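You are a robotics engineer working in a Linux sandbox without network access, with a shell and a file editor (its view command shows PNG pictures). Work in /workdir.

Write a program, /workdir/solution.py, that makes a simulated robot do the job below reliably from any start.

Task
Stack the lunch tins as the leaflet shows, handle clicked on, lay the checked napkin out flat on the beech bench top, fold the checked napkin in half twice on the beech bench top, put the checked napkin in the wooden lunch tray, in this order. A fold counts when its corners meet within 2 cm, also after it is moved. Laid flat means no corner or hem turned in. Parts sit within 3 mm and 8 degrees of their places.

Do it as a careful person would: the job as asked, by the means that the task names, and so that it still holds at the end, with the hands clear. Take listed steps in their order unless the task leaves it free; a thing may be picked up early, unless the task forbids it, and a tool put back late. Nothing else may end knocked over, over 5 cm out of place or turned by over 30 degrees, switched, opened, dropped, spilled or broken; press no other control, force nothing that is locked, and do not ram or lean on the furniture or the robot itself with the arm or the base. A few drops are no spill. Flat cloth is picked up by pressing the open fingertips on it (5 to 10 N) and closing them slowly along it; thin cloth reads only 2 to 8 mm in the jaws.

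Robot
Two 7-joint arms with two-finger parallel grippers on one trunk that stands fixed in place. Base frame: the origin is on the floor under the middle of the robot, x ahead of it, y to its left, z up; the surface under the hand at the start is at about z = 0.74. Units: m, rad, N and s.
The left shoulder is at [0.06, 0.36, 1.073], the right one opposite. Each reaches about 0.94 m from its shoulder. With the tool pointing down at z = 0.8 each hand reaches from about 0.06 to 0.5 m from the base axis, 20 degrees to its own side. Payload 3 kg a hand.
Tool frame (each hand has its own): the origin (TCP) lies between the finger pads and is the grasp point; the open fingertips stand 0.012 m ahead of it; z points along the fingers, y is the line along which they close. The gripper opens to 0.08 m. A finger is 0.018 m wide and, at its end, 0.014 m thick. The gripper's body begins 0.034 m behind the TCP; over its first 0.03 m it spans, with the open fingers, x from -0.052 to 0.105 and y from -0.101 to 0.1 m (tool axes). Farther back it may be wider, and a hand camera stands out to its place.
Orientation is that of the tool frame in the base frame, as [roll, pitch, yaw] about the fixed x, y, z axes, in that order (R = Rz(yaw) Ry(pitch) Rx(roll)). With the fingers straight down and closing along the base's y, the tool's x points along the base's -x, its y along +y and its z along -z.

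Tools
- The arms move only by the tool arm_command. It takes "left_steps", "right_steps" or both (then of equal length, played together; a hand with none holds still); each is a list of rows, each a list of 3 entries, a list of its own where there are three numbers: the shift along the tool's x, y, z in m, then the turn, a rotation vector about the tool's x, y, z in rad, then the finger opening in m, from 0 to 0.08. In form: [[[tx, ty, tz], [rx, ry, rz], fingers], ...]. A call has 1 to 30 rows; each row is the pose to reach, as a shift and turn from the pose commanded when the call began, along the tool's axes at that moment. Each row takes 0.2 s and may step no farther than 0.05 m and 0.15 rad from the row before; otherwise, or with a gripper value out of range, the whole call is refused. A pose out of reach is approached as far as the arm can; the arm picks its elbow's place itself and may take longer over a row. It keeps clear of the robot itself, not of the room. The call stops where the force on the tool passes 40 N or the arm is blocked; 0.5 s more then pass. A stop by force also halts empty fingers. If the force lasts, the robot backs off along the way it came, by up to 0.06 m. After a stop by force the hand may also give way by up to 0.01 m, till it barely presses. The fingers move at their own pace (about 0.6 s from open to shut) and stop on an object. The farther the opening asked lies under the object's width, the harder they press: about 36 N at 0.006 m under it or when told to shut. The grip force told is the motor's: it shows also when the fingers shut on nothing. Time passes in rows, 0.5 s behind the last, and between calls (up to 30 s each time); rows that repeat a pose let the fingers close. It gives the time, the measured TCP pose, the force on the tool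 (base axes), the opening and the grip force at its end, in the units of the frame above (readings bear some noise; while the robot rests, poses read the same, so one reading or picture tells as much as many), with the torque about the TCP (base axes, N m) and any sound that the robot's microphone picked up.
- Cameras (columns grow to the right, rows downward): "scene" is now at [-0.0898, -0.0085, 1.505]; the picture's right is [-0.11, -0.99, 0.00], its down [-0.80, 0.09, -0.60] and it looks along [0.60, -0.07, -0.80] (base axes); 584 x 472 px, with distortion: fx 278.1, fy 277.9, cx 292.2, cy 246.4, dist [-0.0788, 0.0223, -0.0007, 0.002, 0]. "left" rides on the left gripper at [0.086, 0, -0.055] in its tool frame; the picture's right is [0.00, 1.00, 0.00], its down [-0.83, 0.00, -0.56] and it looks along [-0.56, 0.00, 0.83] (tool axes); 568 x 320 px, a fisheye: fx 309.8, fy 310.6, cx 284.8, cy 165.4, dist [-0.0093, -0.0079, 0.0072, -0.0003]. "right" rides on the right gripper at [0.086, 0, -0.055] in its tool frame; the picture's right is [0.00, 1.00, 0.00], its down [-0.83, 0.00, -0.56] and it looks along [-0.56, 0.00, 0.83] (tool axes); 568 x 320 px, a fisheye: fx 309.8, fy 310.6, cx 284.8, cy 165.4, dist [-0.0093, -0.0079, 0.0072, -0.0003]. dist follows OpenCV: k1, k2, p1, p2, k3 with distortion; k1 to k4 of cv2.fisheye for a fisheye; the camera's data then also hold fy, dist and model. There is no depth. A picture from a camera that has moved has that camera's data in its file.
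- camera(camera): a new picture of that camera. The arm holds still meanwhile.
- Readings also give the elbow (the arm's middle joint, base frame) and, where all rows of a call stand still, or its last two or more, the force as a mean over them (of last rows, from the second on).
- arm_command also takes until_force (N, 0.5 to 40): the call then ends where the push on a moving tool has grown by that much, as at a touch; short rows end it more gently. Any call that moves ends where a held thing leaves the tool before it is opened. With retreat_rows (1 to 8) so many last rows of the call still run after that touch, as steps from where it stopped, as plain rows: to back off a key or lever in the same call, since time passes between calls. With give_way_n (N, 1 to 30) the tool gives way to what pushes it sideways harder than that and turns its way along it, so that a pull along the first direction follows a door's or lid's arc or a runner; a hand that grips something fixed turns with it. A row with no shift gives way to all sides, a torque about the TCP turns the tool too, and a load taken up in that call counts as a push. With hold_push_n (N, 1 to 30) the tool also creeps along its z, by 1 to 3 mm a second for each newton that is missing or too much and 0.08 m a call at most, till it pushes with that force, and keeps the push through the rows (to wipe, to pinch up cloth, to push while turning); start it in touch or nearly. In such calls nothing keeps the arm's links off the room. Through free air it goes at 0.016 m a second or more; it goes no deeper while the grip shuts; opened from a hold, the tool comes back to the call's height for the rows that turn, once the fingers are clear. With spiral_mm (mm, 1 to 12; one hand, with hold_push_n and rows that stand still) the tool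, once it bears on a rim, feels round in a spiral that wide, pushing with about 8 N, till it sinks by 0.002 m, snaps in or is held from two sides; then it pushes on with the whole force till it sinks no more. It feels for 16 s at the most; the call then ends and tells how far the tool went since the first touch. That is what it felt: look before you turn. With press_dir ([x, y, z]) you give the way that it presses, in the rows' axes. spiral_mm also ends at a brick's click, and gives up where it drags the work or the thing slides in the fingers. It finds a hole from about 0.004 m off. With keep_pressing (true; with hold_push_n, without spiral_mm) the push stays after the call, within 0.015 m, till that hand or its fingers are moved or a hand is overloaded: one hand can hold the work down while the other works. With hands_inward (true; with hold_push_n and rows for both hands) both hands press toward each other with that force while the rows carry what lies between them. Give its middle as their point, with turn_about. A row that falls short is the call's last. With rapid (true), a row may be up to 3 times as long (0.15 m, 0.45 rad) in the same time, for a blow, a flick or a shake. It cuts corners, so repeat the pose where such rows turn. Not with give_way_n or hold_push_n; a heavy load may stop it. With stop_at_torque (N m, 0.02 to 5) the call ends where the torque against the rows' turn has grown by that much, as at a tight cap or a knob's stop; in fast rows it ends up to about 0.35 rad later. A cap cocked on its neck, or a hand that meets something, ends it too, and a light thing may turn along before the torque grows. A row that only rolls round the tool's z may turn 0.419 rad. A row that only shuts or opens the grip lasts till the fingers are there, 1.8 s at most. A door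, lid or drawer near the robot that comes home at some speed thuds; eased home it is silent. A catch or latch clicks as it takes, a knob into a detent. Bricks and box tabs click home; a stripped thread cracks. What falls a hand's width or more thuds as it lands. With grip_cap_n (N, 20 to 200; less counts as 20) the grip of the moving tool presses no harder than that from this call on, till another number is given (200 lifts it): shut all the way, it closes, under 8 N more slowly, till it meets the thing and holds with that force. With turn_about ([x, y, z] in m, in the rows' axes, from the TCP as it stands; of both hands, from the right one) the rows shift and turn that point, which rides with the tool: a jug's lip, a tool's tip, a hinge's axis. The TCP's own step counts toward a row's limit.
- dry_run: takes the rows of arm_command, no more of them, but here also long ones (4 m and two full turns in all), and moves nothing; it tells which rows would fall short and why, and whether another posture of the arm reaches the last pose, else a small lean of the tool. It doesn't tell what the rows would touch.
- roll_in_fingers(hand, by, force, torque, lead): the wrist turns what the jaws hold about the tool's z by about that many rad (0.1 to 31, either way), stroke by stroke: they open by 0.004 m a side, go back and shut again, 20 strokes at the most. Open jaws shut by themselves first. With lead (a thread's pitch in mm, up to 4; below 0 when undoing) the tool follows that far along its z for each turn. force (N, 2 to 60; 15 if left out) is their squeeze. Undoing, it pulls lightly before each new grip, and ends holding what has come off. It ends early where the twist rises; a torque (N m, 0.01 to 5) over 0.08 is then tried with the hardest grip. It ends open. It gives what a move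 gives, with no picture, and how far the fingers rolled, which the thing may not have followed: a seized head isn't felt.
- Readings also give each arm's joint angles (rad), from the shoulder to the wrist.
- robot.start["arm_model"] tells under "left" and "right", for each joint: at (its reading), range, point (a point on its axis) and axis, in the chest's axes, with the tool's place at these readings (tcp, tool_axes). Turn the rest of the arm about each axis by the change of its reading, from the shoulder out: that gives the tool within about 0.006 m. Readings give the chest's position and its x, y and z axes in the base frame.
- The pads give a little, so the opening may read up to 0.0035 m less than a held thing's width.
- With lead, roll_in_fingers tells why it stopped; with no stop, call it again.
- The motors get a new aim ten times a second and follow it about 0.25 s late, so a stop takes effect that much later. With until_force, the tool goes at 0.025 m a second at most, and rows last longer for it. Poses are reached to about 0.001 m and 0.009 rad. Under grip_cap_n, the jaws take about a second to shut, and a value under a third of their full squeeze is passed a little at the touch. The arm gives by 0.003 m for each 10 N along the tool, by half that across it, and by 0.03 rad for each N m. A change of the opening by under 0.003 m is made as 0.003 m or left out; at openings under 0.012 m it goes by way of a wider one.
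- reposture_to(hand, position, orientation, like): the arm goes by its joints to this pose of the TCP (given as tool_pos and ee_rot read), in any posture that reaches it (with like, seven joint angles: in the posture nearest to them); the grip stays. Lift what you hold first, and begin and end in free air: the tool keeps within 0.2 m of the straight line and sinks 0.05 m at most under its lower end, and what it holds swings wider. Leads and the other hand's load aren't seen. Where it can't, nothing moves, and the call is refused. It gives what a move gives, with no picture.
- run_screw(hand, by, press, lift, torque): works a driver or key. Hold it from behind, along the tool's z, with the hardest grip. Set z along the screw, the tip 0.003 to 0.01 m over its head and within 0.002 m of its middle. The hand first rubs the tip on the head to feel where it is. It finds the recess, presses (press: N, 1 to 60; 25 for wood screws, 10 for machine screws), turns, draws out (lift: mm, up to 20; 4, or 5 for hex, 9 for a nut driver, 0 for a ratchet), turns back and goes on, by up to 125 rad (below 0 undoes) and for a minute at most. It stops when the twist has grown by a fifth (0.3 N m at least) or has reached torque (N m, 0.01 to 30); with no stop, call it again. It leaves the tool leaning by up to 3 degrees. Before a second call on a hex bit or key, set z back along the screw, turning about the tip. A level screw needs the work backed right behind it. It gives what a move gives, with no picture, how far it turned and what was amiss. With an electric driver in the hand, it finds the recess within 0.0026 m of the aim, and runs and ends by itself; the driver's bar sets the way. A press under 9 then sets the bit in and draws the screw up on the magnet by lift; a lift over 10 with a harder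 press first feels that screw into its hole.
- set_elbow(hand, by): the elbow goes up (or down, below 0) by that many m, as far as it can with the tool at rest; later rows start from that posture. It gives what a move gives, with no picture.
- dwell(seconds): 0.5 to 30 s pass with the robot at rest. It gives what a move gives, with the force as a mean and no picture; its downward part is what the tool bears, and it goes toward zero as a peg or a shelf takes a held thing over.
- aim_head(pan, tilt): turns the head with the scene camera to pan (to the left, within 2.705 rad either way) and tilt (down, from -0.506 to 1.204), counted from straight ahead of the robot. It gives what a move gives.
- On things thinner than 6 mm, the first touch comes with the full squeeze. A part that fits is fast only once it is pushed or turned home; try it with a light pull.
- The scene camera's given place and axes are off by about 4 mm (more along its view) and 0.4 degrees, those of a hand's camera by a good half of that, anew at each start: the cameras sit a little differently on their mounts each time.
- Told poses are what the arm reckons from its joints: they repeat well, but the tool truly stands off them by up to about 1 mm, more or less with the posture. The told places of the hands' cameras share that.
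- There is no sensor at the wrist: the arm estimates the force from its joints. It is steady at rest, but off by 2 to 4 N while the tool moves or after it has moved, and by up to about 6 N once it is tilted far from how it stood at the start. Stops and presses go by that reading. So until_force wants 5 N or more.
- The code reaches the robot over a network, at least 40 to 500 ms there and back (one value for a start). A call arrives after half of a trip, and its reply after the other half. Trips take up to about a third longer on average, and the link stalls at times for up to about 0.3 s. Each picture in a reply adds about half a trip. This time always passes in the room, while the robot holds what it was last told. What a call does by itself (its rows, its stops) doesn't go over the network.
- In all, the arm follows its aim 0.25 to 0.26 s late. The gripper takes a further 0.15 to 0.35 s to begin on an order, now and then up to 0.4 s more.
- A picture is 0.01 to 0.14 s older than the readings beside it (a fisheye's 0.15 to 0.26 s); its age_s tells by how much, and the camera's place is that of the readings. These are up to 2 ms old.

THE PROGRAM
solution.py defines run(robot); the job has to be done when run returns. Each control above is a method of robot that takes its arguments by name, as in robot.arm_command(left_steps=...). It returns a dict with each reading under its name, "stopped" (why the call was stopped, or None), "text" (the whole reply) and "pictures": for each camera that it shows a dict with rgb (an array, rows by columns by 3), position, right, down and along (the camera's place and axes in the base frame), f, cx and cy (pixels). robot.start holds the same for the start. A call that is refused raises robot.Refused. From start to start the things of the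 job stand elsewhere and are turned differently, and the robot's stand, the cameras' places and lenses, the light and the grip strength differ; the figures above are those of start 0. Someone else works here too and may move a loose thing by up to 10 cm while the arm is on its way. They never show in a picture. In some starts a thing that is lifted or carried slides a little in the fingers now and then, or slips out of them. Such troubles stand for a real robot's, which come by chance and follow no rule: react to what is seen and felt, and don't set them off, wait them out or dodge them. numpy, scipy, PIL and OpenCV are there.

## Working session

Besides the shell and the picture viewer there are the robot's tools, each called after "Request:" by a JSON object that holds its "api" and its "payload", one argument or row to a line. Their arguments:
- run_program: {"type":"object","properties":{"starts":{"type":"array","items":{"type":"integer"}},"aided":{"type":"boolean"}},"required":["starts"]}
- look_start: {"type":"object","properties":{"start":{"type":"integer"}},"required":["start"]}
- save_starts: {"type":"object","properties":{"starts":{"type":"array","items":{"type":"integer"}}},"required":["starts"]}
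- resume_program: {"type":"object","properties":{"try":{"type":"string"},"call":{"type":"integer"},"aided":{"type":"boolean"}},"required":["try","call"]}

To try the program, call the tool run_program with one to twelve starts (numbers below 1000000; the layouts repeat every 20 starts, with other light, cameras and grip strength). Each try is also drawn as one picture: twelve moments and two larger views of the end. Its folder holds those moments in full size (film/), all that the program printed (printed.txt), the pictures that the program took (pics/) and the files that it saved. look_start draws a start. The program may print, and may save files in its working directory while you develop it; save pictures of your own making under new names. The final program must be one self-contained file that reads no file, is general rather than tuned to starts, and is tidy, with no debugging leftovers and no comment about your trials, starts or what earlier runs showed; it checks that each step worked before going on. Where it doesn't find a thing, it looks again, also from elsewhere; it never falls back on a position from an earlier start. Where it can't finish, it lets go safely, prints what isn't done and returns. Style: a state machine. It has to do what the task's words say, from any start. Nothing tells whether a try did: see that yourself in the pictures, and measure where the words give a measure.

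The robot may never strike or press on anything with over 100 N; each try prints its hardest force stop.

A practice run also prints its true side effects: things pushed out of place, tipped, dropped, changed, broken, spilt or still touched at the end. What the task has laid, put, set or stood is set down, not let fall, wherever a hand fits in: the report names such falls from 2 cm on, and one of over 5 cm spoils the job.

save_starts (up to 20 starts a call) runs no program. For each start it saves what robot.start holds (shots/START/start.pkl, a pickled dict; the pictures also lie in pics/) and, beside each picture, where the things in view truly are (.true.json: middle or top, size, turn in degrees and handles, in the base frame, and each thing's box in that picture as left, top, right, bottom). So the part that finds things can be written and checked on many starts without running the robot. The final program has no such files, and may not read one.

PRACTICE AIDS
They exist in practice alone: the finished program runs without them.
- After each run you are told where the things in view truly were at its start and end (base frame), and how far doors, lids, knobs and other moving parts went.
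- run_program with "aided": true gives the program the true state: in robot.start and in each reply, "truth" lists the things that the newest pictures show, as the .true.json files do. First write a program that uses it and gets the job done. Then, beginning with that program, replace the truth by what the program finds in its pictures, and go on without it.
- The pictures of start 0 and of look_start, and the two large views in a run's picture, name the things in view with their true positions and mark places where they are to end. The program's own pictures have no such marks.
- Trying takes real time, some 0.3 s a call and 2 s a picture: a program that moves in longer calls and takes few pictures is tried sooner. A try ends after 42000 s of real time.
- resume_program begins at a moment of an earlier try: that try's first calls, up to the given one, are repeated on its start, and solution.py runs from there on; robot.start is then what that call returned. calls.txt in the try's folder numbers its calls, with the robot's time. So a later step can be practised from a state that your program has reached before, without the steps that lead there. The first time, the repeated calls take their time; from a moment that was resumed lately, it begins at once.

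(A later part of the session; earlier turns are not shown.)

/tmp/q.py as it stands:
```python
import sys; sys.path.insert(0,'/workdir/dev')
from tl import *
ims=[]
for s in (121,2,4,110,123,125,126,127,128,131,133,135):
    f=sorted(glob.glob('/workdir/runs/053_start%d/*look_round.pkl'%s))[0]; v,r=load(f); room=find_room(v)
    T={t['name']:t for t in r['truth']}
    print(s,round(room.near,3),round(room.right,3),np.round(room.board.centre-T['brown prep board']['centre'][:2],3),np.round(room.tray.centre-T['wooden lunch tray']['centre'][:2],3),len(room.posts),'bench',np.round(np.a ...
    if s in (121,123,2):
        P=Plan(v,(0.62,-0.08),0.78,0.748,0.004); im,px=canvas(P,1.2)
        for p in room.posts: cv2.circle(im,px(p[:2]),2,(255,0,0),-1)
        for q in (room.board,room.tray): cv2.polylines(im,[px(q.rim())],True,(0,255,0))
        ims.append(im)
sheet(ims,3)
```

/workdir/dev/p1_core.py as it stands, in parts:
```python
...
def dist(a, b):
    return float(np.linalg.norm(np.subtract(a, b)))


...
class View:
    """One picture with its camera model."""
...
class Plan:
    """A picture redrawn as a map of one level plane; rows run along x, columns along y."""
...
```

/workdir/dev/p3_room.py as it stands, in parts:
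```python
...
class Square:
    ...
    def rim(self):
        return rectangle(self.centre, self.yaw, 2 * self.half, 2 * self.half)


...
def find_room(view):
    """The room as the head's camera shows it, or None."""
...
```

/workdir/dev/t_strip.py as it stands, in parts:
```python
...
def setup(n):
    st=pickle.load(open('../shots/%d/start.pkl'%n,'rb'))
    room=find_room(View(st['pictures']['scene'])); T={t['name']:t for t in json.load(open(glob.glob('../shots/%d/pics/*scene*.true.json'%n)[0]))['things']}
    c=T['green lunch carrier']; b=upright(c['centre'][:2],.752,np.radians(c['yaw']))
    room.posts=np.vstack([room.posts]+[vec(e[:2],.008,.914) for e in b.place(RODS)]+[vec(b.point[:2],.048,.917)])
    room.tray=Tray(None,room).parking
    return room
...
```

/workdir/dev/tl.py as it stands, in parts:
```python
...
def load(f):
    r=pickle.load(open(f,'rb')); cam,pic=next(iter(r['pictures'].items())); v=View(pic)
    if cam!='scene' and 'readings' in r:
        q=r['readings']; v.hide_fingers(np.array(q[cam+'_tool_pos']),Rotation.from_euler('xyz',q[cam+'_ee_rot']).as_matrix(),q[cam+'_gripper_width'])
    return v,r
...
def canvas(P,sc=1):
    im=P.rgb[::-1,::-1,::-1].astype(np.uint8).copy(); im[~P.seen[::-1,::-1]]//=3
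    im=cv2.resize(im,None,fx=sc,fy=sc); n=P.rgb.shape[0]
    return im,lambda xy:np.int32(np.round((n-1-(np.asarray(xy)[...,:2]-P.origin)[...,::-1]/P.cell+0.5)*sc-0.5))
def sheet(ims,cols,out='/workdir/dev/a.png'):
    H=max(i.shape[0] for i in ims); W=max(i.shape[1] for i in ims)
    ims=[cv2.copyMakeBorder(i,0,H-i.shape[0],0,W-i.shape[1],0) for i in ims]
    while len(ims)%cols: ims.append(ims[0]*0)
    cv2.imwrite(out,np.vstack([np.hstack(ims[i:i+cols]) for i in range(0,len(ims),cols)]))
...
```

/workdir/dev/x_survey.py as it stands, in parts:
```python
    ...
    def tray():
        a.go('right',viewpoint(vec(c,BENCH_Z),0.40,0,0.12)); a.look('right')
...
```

View /workdir/dev/a.png

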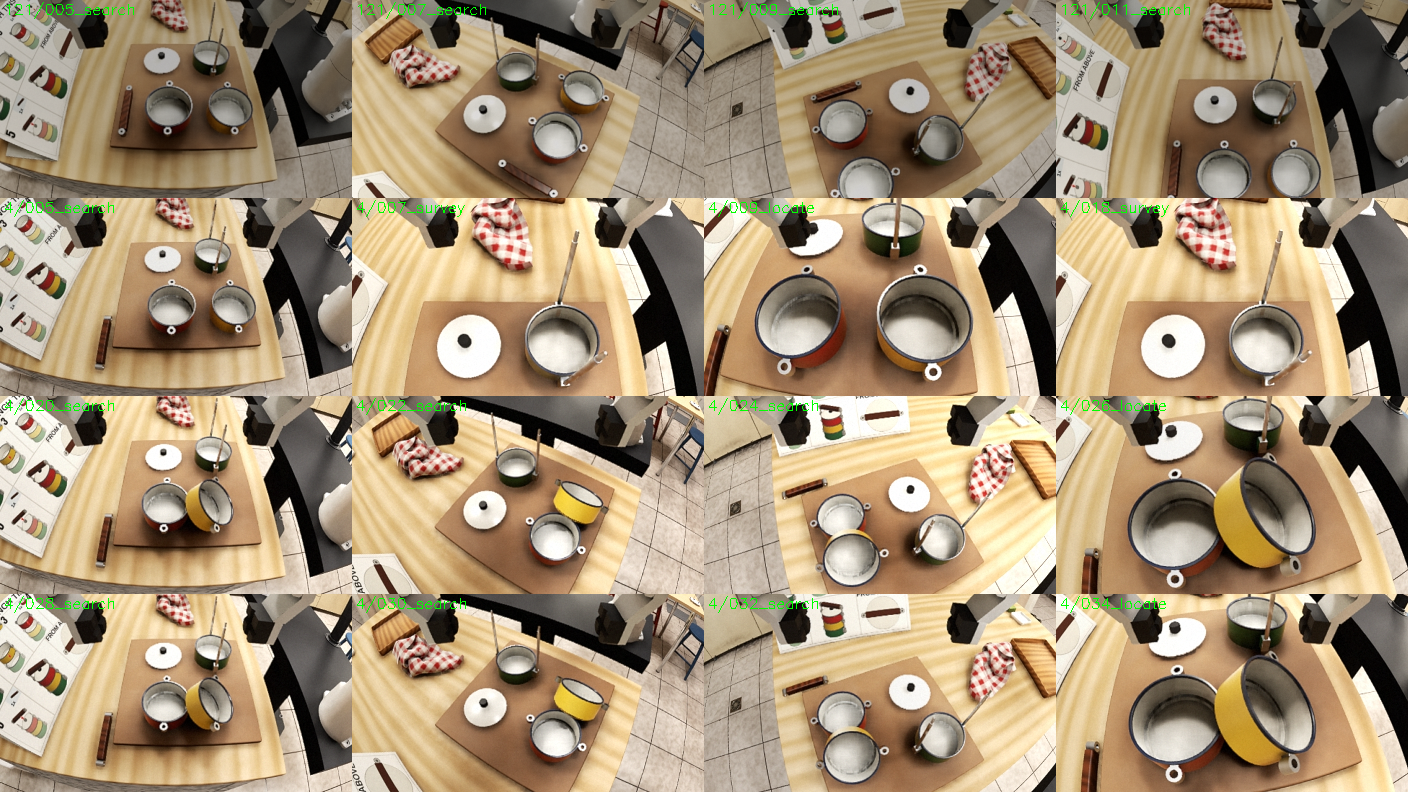

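```bash
cd /workdir/dev; sed -i "s/\*look_round.pkl/00*_run.pkl/" /tmp/q.py; python3 /tmp/q.py
```

```text
121 0.792 -0.836 [-0.005  0.007] [ 0.015 -0.001] 8 bench [ 0.285 -0.635]Traceback (most recent call last):
  File "/tmp/q.py", line 7, in <module>
    print(s,round(room.near,3),round(room.right,3),np.round(room.board.centre-T['brown prep board']['centre'][:2],3),np.round(room.tray.centre-T['wooden lunch tray']['centre'][:2],3),len(room.posts),'bench',np.round(np.array(T['beech bench top']['top' if 'top' in T['beech bench top'] else 'centre'][:2])-(.395,.605),3))
                                                                              ~^^^^^^^^^^^^^^^^^^^^
KeyError: 'brown prep board'
```

```bash
cd /workdir/dev; cat > t_room2.py <<'EOF'
from tl import *
import json
BX=[(.63,-.08),(.68,-.03),(.73,-.13),(.68,-.03),(.68,-.13),(.68,-.08),(.68,.02),(.68,-.13),(.73,-.13),(.73,-.13),(.58,-.03),(.63,-.08),(.73,-.08),(.63,-.08),(.68,-.03),(.63,.02),(.73,-.13),(.73,-.08),(.63,-.18),(.68,-.03)]
fs={}
for f in sorted(glob.glob('/workdir/shots/*/start.pkl')): fs['s'+f.split('/')[-2]]=f
for f in sorted(glob.glob('/workdir/runs/0[3-9]*_start*/003_*.pkl')): fs['r'+f.split('start')[1].split('/')[0]]=f
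ims=[]
for k,f in fs.items():
    r=pickle.load(open(f,'rb'))
    if 'scene' not in r['pictures']: continue
    v=View(r['pictures']['scene']); n=int(k[1:]); bx,by=BX[n%20]; room=find_room(v)
    T={t['name']:t for t in json.load(open(glob.glob('../shots/%d/pics/*scene*.true.json'%(n%20))[0]))['things']}
    if room is None: print(k,'NONE'); bad=True
    else:
        e=np.array([room.near-bx+.395,room.right-by+.605,dist(room.board.centre,T['brown prep board']['centre'][:2]) if 'brown prep board' in T else 0,dist(room.tray.centre,T['wooden lunch tray']['centre'][:2])])
        bad=abs(e).max()>0.03
        if bad or '-v' in sys.argv: print(k,np.int32(e*1000),len(room.posts))
    if bad or k in sys.argv:
        P=Plan(v,(0.62,-0.08),0.78,0.748,0.004); im,px=canvas(P,1.0)
        if room:
            for p in room.posts: cv2.circle(im,px(p[:2]),2,(255,0,0),-1)
            for q in (room.board,room.tray): cv2.polylines(im,[px(q.rim())],True,(0,255,0))
            cv2.polylines(im,[px(np.array([[1.3,room.right],[room.near,room.right],[room.near,.7]]))],False,(255,0,255))
        cv2.putText(im,k,(3,14),0,.5,(0,255,0)); ims.append(im)
print(len(fs))
if ims: sheet(ims[:8],4)
EOF
python3 t_room2.py r123 r2
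```

```text
r121 [ 507 -200    8   15] 8
r126 [-5 -3  6 30] 116
51
```

View /workdir/dev/a.png

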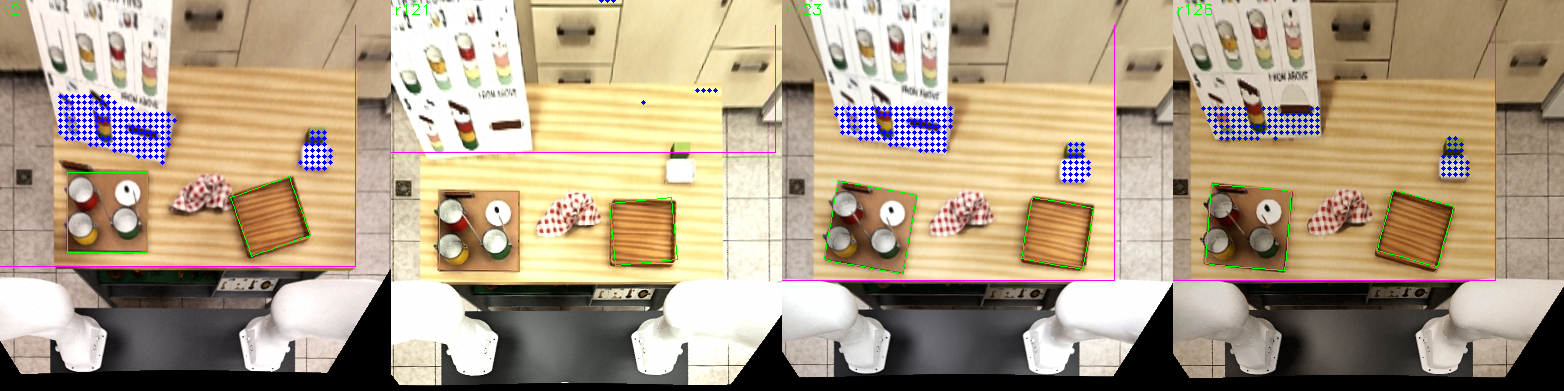

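```bash
cd /workdir; wc -l dev/p[0-9]*.py; cat dev/p1_core.py dev/p2_arms.py
```

```text
   257 dev/p1_core.py
   117 dev/p2_arms.py
   124 dev/p3_room.py
   220 dev/p4_partsee.py
   329 dev/p5_tins.py
   180 dev/p6_clothsee.py
   601 dev/p7_napkin.py
    73 dev/p8_tray.py
   117 dev/p9_job.py
  2018 total
"""Stack the lunch tins, then flatten the napkin, fold it twice and put it in the tray."""
from contextlib import suppress
from dataclasses import dataclass, replace
from itertools import combinations, product

import cv2
import numpy as np
from scipy import ndimage, optimize
from scipy.spatial.transform import Rotation

HANDS = ("left", "right")
SIDE = {"left": 1.0, "right": -1.0}
SHOULDER = {hand: np.array([0.06, 0.36 * SIDE[hand], 1.073]) for hand in HANDS}
BENCH_Z = 0.74
FINGERTIP = 0.0125
OPEN = 0.08
CAMERA_AT = np.array([0.086, 0.0, -0.055])
CAMERA_ALONG = np.array([-0.56, 0.0, 0.83]) / np.hypot(0.56, 0.83)
UP = np.array([0.0, 0.0, 1.0])


class Trouble(Exception):
    """A step did not work."""


# ---------------------------------------------------------------- geometry

def vec(*parts):
    return np.hstack(parts).astype(float)


def unit(v):
    return np.asarray(v, float) / (np.linalg.norm(v) + 1e-12)


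def dist(a, b):
    return float(np.linalg.norm(np.subtract(a, b)))


def heading(angle):
    return np.array([np.cos(angle), np.sin(angle)])


def bearing(v):
    return float(np.arctan2(v[1], v[0]))


def across(v):
    return np.array([-v[1], v[0]])


def nearest_angle(angle, wish, period=np.pi):
    """The angle plus whole periods that lies nearest to the wished one."""
    return wish + (angle - wish + period / 2) % period - period / 2


def turn(rotvec):
    return cv2.Rodrigues(np.asarray(rotvec, float))[0]


def fit_line(points):
    """A point on the best straight line through the points, and its direction."""
    middle = points.mean(0)
    return middle, np.linalg.svd(points - middle, full_matrices=False)[2][0]


def crossing(first, second):
    normals = np.array([across(first[1]), across(second[1])])
    return np.linalg.lstsq(normals, [normals[0] @ first[0], normals[1] @ second[0]], rcond=None)[0]


def best(options, margin, enough=0.02):
    """The first option that has enough margin, else the one with most, and its margin."""
    rated = []
    for option in options:
        rated.append((option, margin(option)))
        if rated[-1][1] >= enough:
            break
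    if not rated:
        raise Trouble("there is no way to do it")
    return max(rated, key=lambda entry: entry[1])


@dataclass(frozen=True)
class Pose:
    """A tool pose: fingers down with the camera facing yaw, then leaned by a level rotation vector."""
    point: np.ndarray
    yaw: float
    opening: float = OPEN
    lean: tuple = (0.0, 0.0)

    @property
    def axes(self):
        return turn(vec(self.lean, 0)) @ turn(UP * self.yaw) @ np.diag([-1.0, 1.0, -1.0])

    @property
    def flange(self):
        return self.point - 0.21 * self.axes[:, 2]

    @property
    def lowest(self):
        """The height of the fingertips' lowest corner."""
        return self.point[2] - abs(self.axes[2]) @ (0.009, self.opening / 2 + 0.014, FINGERTIP)

    def but(self, **changes):
        return replace(self, **changes)

    def shifted(self, x=0.0, y=0.0, z=0.0):
        return self.but(point=self.point + (x, y, z))

    def at_height(self, z):
        return self.but(point=vec(self.point[:2], z))

    def pitched(self, angle):
        """Leaned about the line of the jaws; above 0 the fingertips swing the way the camera faces."""
        return self.but(lean=self.lean - angle * across(heading(self.yaw)))

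    def toward(self, goal, share):
        return Pose(self.point + (goal.point - self.point) * share, self.yaw + (goal.yaw - self.yaw) * share,
                    goal.opening, self.lean + np.subtract(goal.lean, self.lean) * share)

    def reach(self, hand):
        """How far the arm, with its elbow up, stays from being too folded or too stretched."""
        fingers, flange = self.axes[:, 2], self.flange - SHOULDER[hand]
        along = flange @ fingers
        span = np.hypot(along, np.linalg.norm(flange - along * fingers) - 0.088)
        return min(span - 0.275, 0.71 - span)

    def within_reach(self, hand, most=0.7):
        """Leaned toward or away from the shoulder no more than the arm needs."""
        hinge = across(unit((self.point - SHOULDER[hand])[:2]))
        angles = sorted(np.arange(-most, most + 0.01, 0.05), key=abs)
        leaned = (self.but(lean=self.lean + hinge * angle) for angle in [0.0] + angles)
        return best(leaned, lambda pose: pose.reach(hand), 0.01)[0]


def pair(middle, angle, span, z, opening=0.0, pitch=0.0, twists=(0.0, 0.0)):
    """Poses of both hands on a line that runs from right to left at an angle, cameras outward but for the twists."""
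    poses = {}
    for hand, yaw, twist in zip(HANDS, (angle - np.pi, angle), twists):
        pose = Pose(vec(middle + SIDE[hand] * heading(angle) * span / 2, z), yaw, opening).pitched(pitch)
        poses[hand] = pose.but(yaw=yaw + twist)
    return poses


def arm_gap(poses):
    """How far, seen from above, each wrist stays from the other forearm."""
    gaps = []
    for hand, other in (HANDS, HANDS[::-1]):
        arm, wrist = ((poses[h].flange - SHOULDER[other])[:2] for h in (other, hand))
        gaps.append(dist(wrist, unit(arm) * np.clip(wrist @ unit(arm), 0, np.linalg.norm(arm) - 0.088)))
    return min(gaps) - 0.165


def viewpoint(target, distance, yaw, slant=0.0, opening=OPEN):
    """The pose from which the hand's camera looks at a point, slanted forward from straight down."""
    pose = Pose(np.zeros(3), yaw, opening).pitched(slant - np.arctan2(-CAMERA_ALONG[0], CAMERA_ALONG[2]))
    return pose.but(point=target - pose.axes @ (CAMERA_AT + CAMERA_ALONG * distance))


def easy_yaw(hand, yaw):
    """Of two opposite ways to hold the hand, the one that suits its wrist."""
    return nearest_angle(yaw, -SIDE[hand] * 0.8)


# ---------------------------------------------------------------- pictures

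class View:
    """One picture with its camera model."""

    def __init__(self, picture):
        self.rgb = np.asarray(picture["rgb"])
        self.place = np.array(picture["position"], float)
        u, _, vt = np.linalg.svd(np.array([picture[k] for k in ("right", "down", "along")], float))
        self.axes = u @ vt
        self.focal = np.array([picture["f"], picture.get("fy", picture["f"])])
        self.centre = np.array([picture["cx"], picture["cy"]])
        self.lens = np.array(picture["dist"], float)
        self.fisheye = picture["model"] == "fisheye"
        self.clear = np.ones(self.rgb.shape[:2], np.float32)

    def hide(self, points):
        """Leave out the part of the picture that a solid with these outer points covers."""
        cv2.fillConvexPoly(self.clear, cv2.convexHull(np.int32(self.project(points))), 0)

    def hide_fingers(self, point, axes, opening):
        for side in (-1, 1):
            outline = [[x, side * (opening / 2 + y), z] for x in (-0.013, 0.013)
                       for y, z in ((-0.002, 0.014), (0.017, 0.014), (0.05, -0.03), (0.0, -0.03))]
            self.hide(point + np.array(outline) @ axes.T)

    def project(self, points):
        """Pixels of points in the base frame."""
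        q = (np.asarray(points, float) - self.place) @ self.axes.T
        k = self.lens
        if self.fisheye:
            r = np.hypot(q[..., 0], q[..., 1]) + 1e-12
            t = np.arctan2(r, q[..., 2])
            xy = q[..., :2] * (t * np.polyval([*k[::-1], 1], t * t) / r)[..., None]
        else:
            x, y = np.moveaxis(np.clip(q[..., :2] / np.maximum(q[..., 2:], 1e-3), -2, 2), -1, 0)
            r2 = x * x + y * y
            g = np.polyval([k[4], k[1], k[0], 1], r2)
            xy = np.stack([x * g + 2 * k[2] * x * y + k[3] * (r2 + 2 * x * x),
                           y * g + k[2] * (r2 + 2 * y * y) + 2 * k[3] * x * y], -1)
        return xy * self.focal + self.centre

    def sample(self, points, image=None):
        """The picture's values at a two-dimensional array of points."""
        uv = self.project(points).astype(np.float32)
        return cv2.remap(self.rgb if image is None else image, uv[..., 0], uv[..., 1], cv2.INTER_LINEAR)


class Plan:
    """A picture redrawn as a map of one level plane; rows run along x, columns along y."""

    def __init__(self, view, middle, half, z, cell):
        steps = np.arange(-round(half / cell), round(half / cell) + 1) * cell
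        self.origin, self.cell, self.z = np.asarray(middle[:2]) + steps[0], cell, z
        self.xy = np.stack(np.meshgrid(middle[0] + steps, middle[1] + steps, indexing="ij"), -1)
        points = np.dstack([self.xy, np.full(self.xy.shape[:2], z)])
        self.rgb = view.sample(points).astype(np.float32)
        self.seen = view.sample(points, view.clear) > 0.99

    def place(self, index):
        return self.origin + np.asarray(index, float) * self.cell

    def at(self, image, xy):
        """Values of a map-sized image at places."""
        index = np.moveaxis((np.asarray(xy) - self.origin) / self.cell, -1, 0)
        return ndimage.map_coordinates(image.astype(np.float32), index, order=1)

    def grown(self, mask, by):
        """The mask grown by a distance, or shrunk where that is below 0."""
        if by < 0:
            return ~self.grown(~mask, -by)
        return cv2.distanceTransform((~mask).astype(np.uint8), cv2.DIST_L2, 5) * self.cell <= by

    def closed(self, mask, by):
        return self.grown(self.grown(mask, by), -by)

    def opened(self, mask, by):
        return self.grown(self.grown(mask, -by), by)


def chroma(rgb):
    """How much redder than green and how much greener than blue the colours are, as logarithms."""
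    r, g, b = np.moveaxis(np.log(rgb + 6.0), -1, 0)
    return r - g, g - b


def largest_patch(mask, weight=None):
    labels, count = ndimage.label(mask)
    if not count:
        return mask
    sizes = ndimage.sum(mask if weight is None else weight, labels, range(1, count + 1))
    return labels == 1 + int(np.argmax(sizes))


# ---------------------------------------------------------------- the arms

GIVE = 0.0005


class Arms:
    """Moves the hands through poses and keeps track of what they were last told."""

    def __init__(self, robot):
        self.robot = robot
        self.reading = robot.start
        self.heard = ""
        self.pressed = set()
        self.pose = {h: Pose(np.zeros(3), -SIDE[h] * 1.2, min(max(self.width(h), 0.0), OPEN)) for h in HANDS}
        self.pose = {h: self.measured(h) for h in HANDS}

    def width(self, hand):
        return self.reading[hand + "_gripper_width"]

    def force(self, hand):
        return np.array(self.reading[hand + "_wrist_force"])

    def measured(self, hand):
        axes = Rotation.from_euler("xyz", self.reading[hand + "_ee_rot"]).as_matrix()
        lean = unit(np.cross(-UP, axes[:, 2])) * np.arccos(np.clip(-axes[2, 2], -1, 1))
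        yaw = nearest_angle(bearing(-(turn(-lean) @ axes)[:, 0]), self.pose[hand].yaw, 2 * np.pi)
        return Pose(np.array(self.reading[hand + "_tool_pos"], float), yaw, self.pose[hand].opening, lean[:2])

    def play(self, rows, **options):
        """Send poses of 0.2 s each; returns why the robot stopped early, or None."""
        for first in range(0, len(next(iter(rows.values()))), 30):
            steps = {}
            for hand, poses in rows.items():
                origin, back = self.pose[hand].point, self.pose[hand].axes.T
                steps[hand + "_steps"] = [
                    [(back @ (p.point - origin)).tolist(), Rotation.from_matrix(back @ p.axes).as_rotvec().tolist(),
                     float(p.opening)] for p in poses[first:first + 30]]
            self.reading = self.robot.arm_command(**steps, **options)
            self.heard += self.reading["text"].partition("heard:")[2]
            stopped = self.reading["stopped"]
            for hand, poses in rows.items():
                self.keep_track(hand, poses[first:first + 30][-1], stopped, "hold_push_n" in options)
            if stopped:
                return stopped
        return None

    def keep_track(self, hand, goal, stopped, pressing):
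        """A press leaves the commanded pose deeper than the hand; it is estimated, and measured once the hand is free."""
        risen = goal.point[2] - self.pose[hand].point[2]
        self.pose[hand] = goal
        measured, fingers = self.measured(hand), goal.axes[:, 2]
        if stopped:
            self.pose[hand] = measured
        elif pressing:
            depth = (measured.point - goal.point - GIVE * self.force(hand)) @ fingers
            self.pose[hand] = goal.shifted(*depth * fingers)
        elif hand in self.pressed and risen > 0.02:
            self.pose[hand] = goal.but(point=measured.point)
            self.pressed.remove(hand)
        if pressing:
            self.pressed.add(hand)

    def rows(self, routes, speed):
        """Cut routes with equal numbers of waypoints into rows that the hands play together."""
        rows = {hand: [] for hand in routes}
        last = {hand: self.pose[hand] for hand in routes}
        for goals in zip(*routes.values()):
            goals = dict(zip(routes, goals))
            need = max(max(dist(last[h].point, g.point) / (0.2 * speed),
                           (abs(g.yaw - last[h].yaw) + dist(g.lean, last[h].lean)) / 0.14) for h, g in goals.items())
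            count = max(int(np.ceil(need - 1e-6)), 1)
            for hand, goal in goals.items():
                rows[hand] += [last[hand].toward(goal, (k + 1) / count) for k in range(count)]
            last = goals
        return rows

    def follow(self, routes, speed=0.24, ease=0, leeway=0.02, **options):
        """Move hands along waypoints, the last stretch in at least ease rows; any stop on the way is trouble."""
        routes = {hand: list(route) for hand, route in routes.items()}
        for hand, route in routes.items():
            before = ([self.pose[hand]] + route)[-2]
            route[-1:-1] = [before.toward(route[-1], k / ease) for k in range(1, ease)]
        stopped = self.play(self.rows(routes, speed), **options)
        if stopped:
            raise Trouble(stopped)
        for hand in routes:
            short = dist(self.measured(hand).point, self.pose[hand].point)
            if short > 0.02:
                self.pose[hand] = self.measured(hand)
            if short > leeway:
                raise Trouble(f"the {hand} hand fell short")

    def go(self, hand, *route, **options):
        self.follow({hand: route}, **options)

    def look(self, camera):
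        view = View(self.robot.camera(camera=camera)["pictures"][camera])
        if camera in HANDS:
            pose = self.measured(camera)
            view.hide_fingers(pose.point, pose.axes, self.width(camera))
        return view

    def travel(self, goals, room, **options):
        """Up, across and down to poses, high enough to pass over whatever stands in the way."""
        if all(dist(self.pose[hand].point, goal.point) < 0.1 for hand, goal in goals.items()):
            return self.follow({hand: [goal] for hand, goal in goals.items()}, **options)
        for height in (0.85, 0.98, 1.1):
            routes = {}
            for hand, goal in goals.items():
                ends = self.pose[hand], goal
                routes[hand] = [p.at_height(max(p.point[2], height)).within_reach(hand) for p in ends] + [goal]
            if all(room.clearance(a.toward(b, share)) > 0.025
                   for a, b, _ in routes.values() for share in np.linspace(0.1, 0.9, 9)):
                break
        self.follow(routes, **options)
```

```bash
cd /workdir; cat dev/p3_room.py; cat dev/t_room2.py
```

```text
# ---------------------------------------------------------------- the room

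TRAY_HALF = 0.125
TRAY_FLOOR = 0.745
TRAY_TOP = 0.77
BOARD_HALF = 0.16
BOARD_Z = 0.752
HAND_BALLS = np.array([[0, y, -0.069, 0.035] for y in (-0.07, -0.035, 0, 0.035, 0.07)] + [
    [0, 0, -0.005, 0.02], [0, 0.03, -0.02, 0.015], [0, -0.03, -0.02, 0.015], [-0.033, 0, -0.056, 0.022],
    [0.05, 0, -0.065, 0.025], [0.086, 0, -0.06, 0.026], [0, 0, -0.16, 0.06]])


@dataclass(frozen=True)
class Square:
    centre: np.ndarray
    yaw: float
    half: float

    def gap(self, points):
        """Distances of points from the square, below 0 inside it."""
        way = heading(self.yaw)
        beyond = np.abs((points - self.centre) @ np.array([way, across(way)]).T) - self.half
        return np.linalg.norm(np.maximum(beyond, 0), axis=-1) + np.minimum(beyond.max(-1), 0)

    def rim(self):
        return rectangle(self.centre, self.yaw, 2 * self.half, 2 * self.half)


def rectangle(centre, angle, length, width):
    """Points along the sides of a rectangle whose length lies at an angle."""
    a, b = heading(angle) * length / 2, across(heading(angle)) * width / 2
    corners = centre + np.array([a + b, a - b, -a - b, b - a, a + b])
    return np.vstack([np.linspace(p, q, 6, endpoint=False) for p, q in zip(corners, corners[1:])])


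@dataclass
class Room:
    """The bench's near and right edges and what stands on it; posts are rows of x, y, radius and top."""
    near: float
    right: float
    board: Square
    tray: Square
    posts: np.ndarray

    def floor_gap(self, points, tray=True):
        """The least distance of points on the bench from its edges and from the things on it."""
        gaps = [points[:, 0] - self.near, points[:, 1] - self.right, self.board.gap(points),
                np.linalg.norm(points[:, None] - self.posts[:, :2], axis=-1) - self.posts[:, 2]]
        return min(gap.min() for gap in gaps + [self.tray.gap(points)] * tray)

    def level(self, xy):
        """The height of the surface at a place."""
        return BOARD_Z if self.board.gap(xy) < 0.03 else TRAY_FLOOR if self.tray.gap(xy) < 0 else BENCH_Z

    def clearance(self, pose):
        """How far a hand stays from the things that stand up from the bench."""
        balls = pose.point + HAND_BALLS[:, :3] @ pose.axes.T
        beside = np.linalg.norm(balls[:, None, :2] - self.posts[:, :2], axis=-1) - self.posts[:, 2]
        posts = np.maximum(beside, balls[:, 2:] - self.posts[:, 3]).min(1, initial=1)
        walls = np.maximum(abs(self.tray.gap(balls[:, :2])), balls[:, 2] - TRAY_TOP + 0.008)
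        return (np.minimum(posts, walls) - HAND_BALLS[:, 3]).min()

    def wrist_gap(self, hand, pose):
        """How far the wrist, which stands off the hand toward the shoulder, stays from those things."""
        fingers, arm = pose.axes[:, 2], SHOULDER[hand] - pose.flange
        wrist = pose.flange + 0.088 * unit(arm - fingers * (arm @ fingers))
        beside = np.linalg.norm(wrist[:2] - self.posts[:, :2], axis=-1) - self.posts[:, 2]
        return np.hypot(np.maximum(beside, 0), np.maximum(wrist[2] - self.posts[:, 3], 0)).min(initial=1) - 0.075

    def ease(self, poses):
        """The least margin that hands have to the limits of their arms and wrists, to things and to each other."""
        margins = [arm_gap(poses)] if len(poses) == 2 else []
        for hand, pose in poses.items():
            twist = SIDE[hand] * (pose.yaw - bearing(pose.point - SHOULDER[hand]))
            margins += [pose.reach(hand), 0.1 * min(1.9 - twist, twist + 3.45), self.clearance(pose), self.wrist_gap(hand, pose)]
        return min(margins)


def find_square(plan, redness, half):
    """The square of that size which is redder along the inside of its sides than outside them, or None."""
    steps = np.arange(-round(1.5 * half / plan.cell), round(1.5 * half / plan.cell) + 1) * plan.cell
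    grid = np.stack(np.meshgrid(steps, steps, indexing="ij"), -1)
    found = []
    for yaw in np.radians(np.arange(-45, 45, 2.5)):
        score = 0
        for way in (heading(yaw + k * np.pi / 2) for k in range(4)):
            inside = (half - grid @ way) / 0.01
            kernel = inside * np.exp(-inside ** 2) * (abs(grid @ across(way)) < half - 0.01)
            score += np.clip(cv2.filter2D(np.float32(redness), -1, 2 * kernel / abs(kernel).sum()), -0.15, 0.15) / 4
        found.append((score.max(), Square(plan.xy.reshape(-1, 2)[score.argmax()], yaw, half)))
    score, square = max(found, key=lambda entry: entry[0])
    return square if score > 0.045 else None


def find_room(view):
    """The room as the head's camera shows it, or None."""
    plan = Plan(view, (0.62, -0.08), 0.78, BENCH_Z + 0.008, 0.004)
    x, y = np.moveaxis(plan.xy, -1, 0)
    redness, yellowness = chroma(cv2.GaussianBlur(plan.rgb, (0, 0), 0.8))
    middle = plan.seen & (np.hypot(x - 0.7, y + 0.15) < 0.25)
    red, yellow = np.median(redness[middle]), np.median(yellowness[middle])
    wood = plan.seen & (yellowness > 0.62 * yellow) & (redness > 0.4 * red)
    patch = largest_patch(plan.opened(wood, 0.012), middle)
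    near = np.median(np.where(patch, x, np.inf).min(0)[patch.any(0)]) + 0.016
    right = np.median(np.where(patch, y, np.inf).min(1)[patch.any(1)][:150])
    shade = np.where(wood | (redness > red), np.clip(redness - red, -0.1, 0.25), 0)
    tray = find_square(plan, shade, TRAY_HALF)
    board = tray and find_square(plan, shade * (tray.gap(plan.xy) > 0.04), BOARD_HALF)
    if not board:
        return None
    others = plan.seen & ~wood & (x > near + 0.02) & (x < near + 0.7) & (y > right + 0.02) & (y < right + 1.19)
    others = plan.opened(others & (board.gap(plan.xy) > 0.03) & (tray.gap(plan.xy) > 0.02), 0.008)
    labels, count = ndimage.label(plan.closed(others, 0.02))
    posts = [np.zeros((0, 4))]
    for thing in (labels == k + 1 for k in range(count)):
        napkin_or_arm = redness[thing].mean() > red or x[thing].min() < near + 0.04
        if not napkin_or_arm:
            depth = np.cumsum(thing, 0) * plan.cell
            height = np.minimum(0.02 + 1.4 * depth, 0.27 if thing.sum() * plan.cell ** 2 > 0.03 else 0.035)
            cells = np.dstack([x, y, np.full(x.shape, 0.018), BENCH_Z + height])
            posts.append(cells[::6, ::6][(thing & (depth < 0.2))[::6, ::6]])
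    return Room(near, right, board, tray, np.vstack(posts))
from tl import *
import json
BX=[(.63,-.08),(.68,-.03),(.73,-.13),(.68,-.03),(.68,-.13),(.68,-.08),(.68,.02),(.68,-.13),(.73,-.13),(.73,-.13),(.58,-.03),(.63,-.08),(.73,-.08),(.63,-.08),(.68,-.03),(.63,.02),(.73,-.13),(.73,-.08),(.63,-.18),(.68,-.03)]
fs={}
for f in sorted(glob.glob('/workdir/shots/*/start.pkl')): fs['s'+f.split('/')[-2]]=f
for f in sorted(glob.glob('/workdir/runs/0[3-9]*_start*/003_*.pkl')): fs['r'+f.split('start')[1].split('/')[0]]=f
ims=[]
for k,f in fs.items():
    r=pickle.load(open(f,'rb'))
    if 'scene' not in r['pictures']: continue
    v=View(r['pictures']['scene']); n=int(k[1:]); bx,by=BX[n%20]; room=find_room(v)
    T={t['name']:t for t in json.load(open(glob.glob('../shots/%d/pics/*scene*.true.json'%(n%20))[0]))['things']}
    if room is None: print(k,'NONE'); bad=True
    else:
        e=np.array([room.near-bx+.395,room.right-by+.605,dist(room.board.centre,T['brown prep board']['centre'][:2]) if 'brown prep board' in T else 0,dist(room.tray.centre,T['wooden lunch tray']['centre'][:2])])
        bad=abs(e).max()>0.03
        if bad or '-v' in sys.argv: print(k,np.int32(e*1000),len(room.posts))
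    if bad or k in sys.argv:
        P=Plan(v,(0.62,-0.08),0.78,0.748,0.004); im,px=canvas(P,1.0)
        if room:
            for p in room.posts: cv2.circle(im,px(p[:2]),2,(255,0,0),-1)
            for q in (room.board,room.tray): cv2.polylines(im,[px(q.rim())],True,(0,255,0))
            cv2.polylines(im,[px(np.array([[1.3,room.right],[room.near,room.right],[room.near,.7]]))],False,(255,0,255))
        cv2.putText(im,k,(3,14),0,.5,(0,255,0)); ims.append(im)
print(len(fs))
if ims: sheet(ims[:8],4)
```

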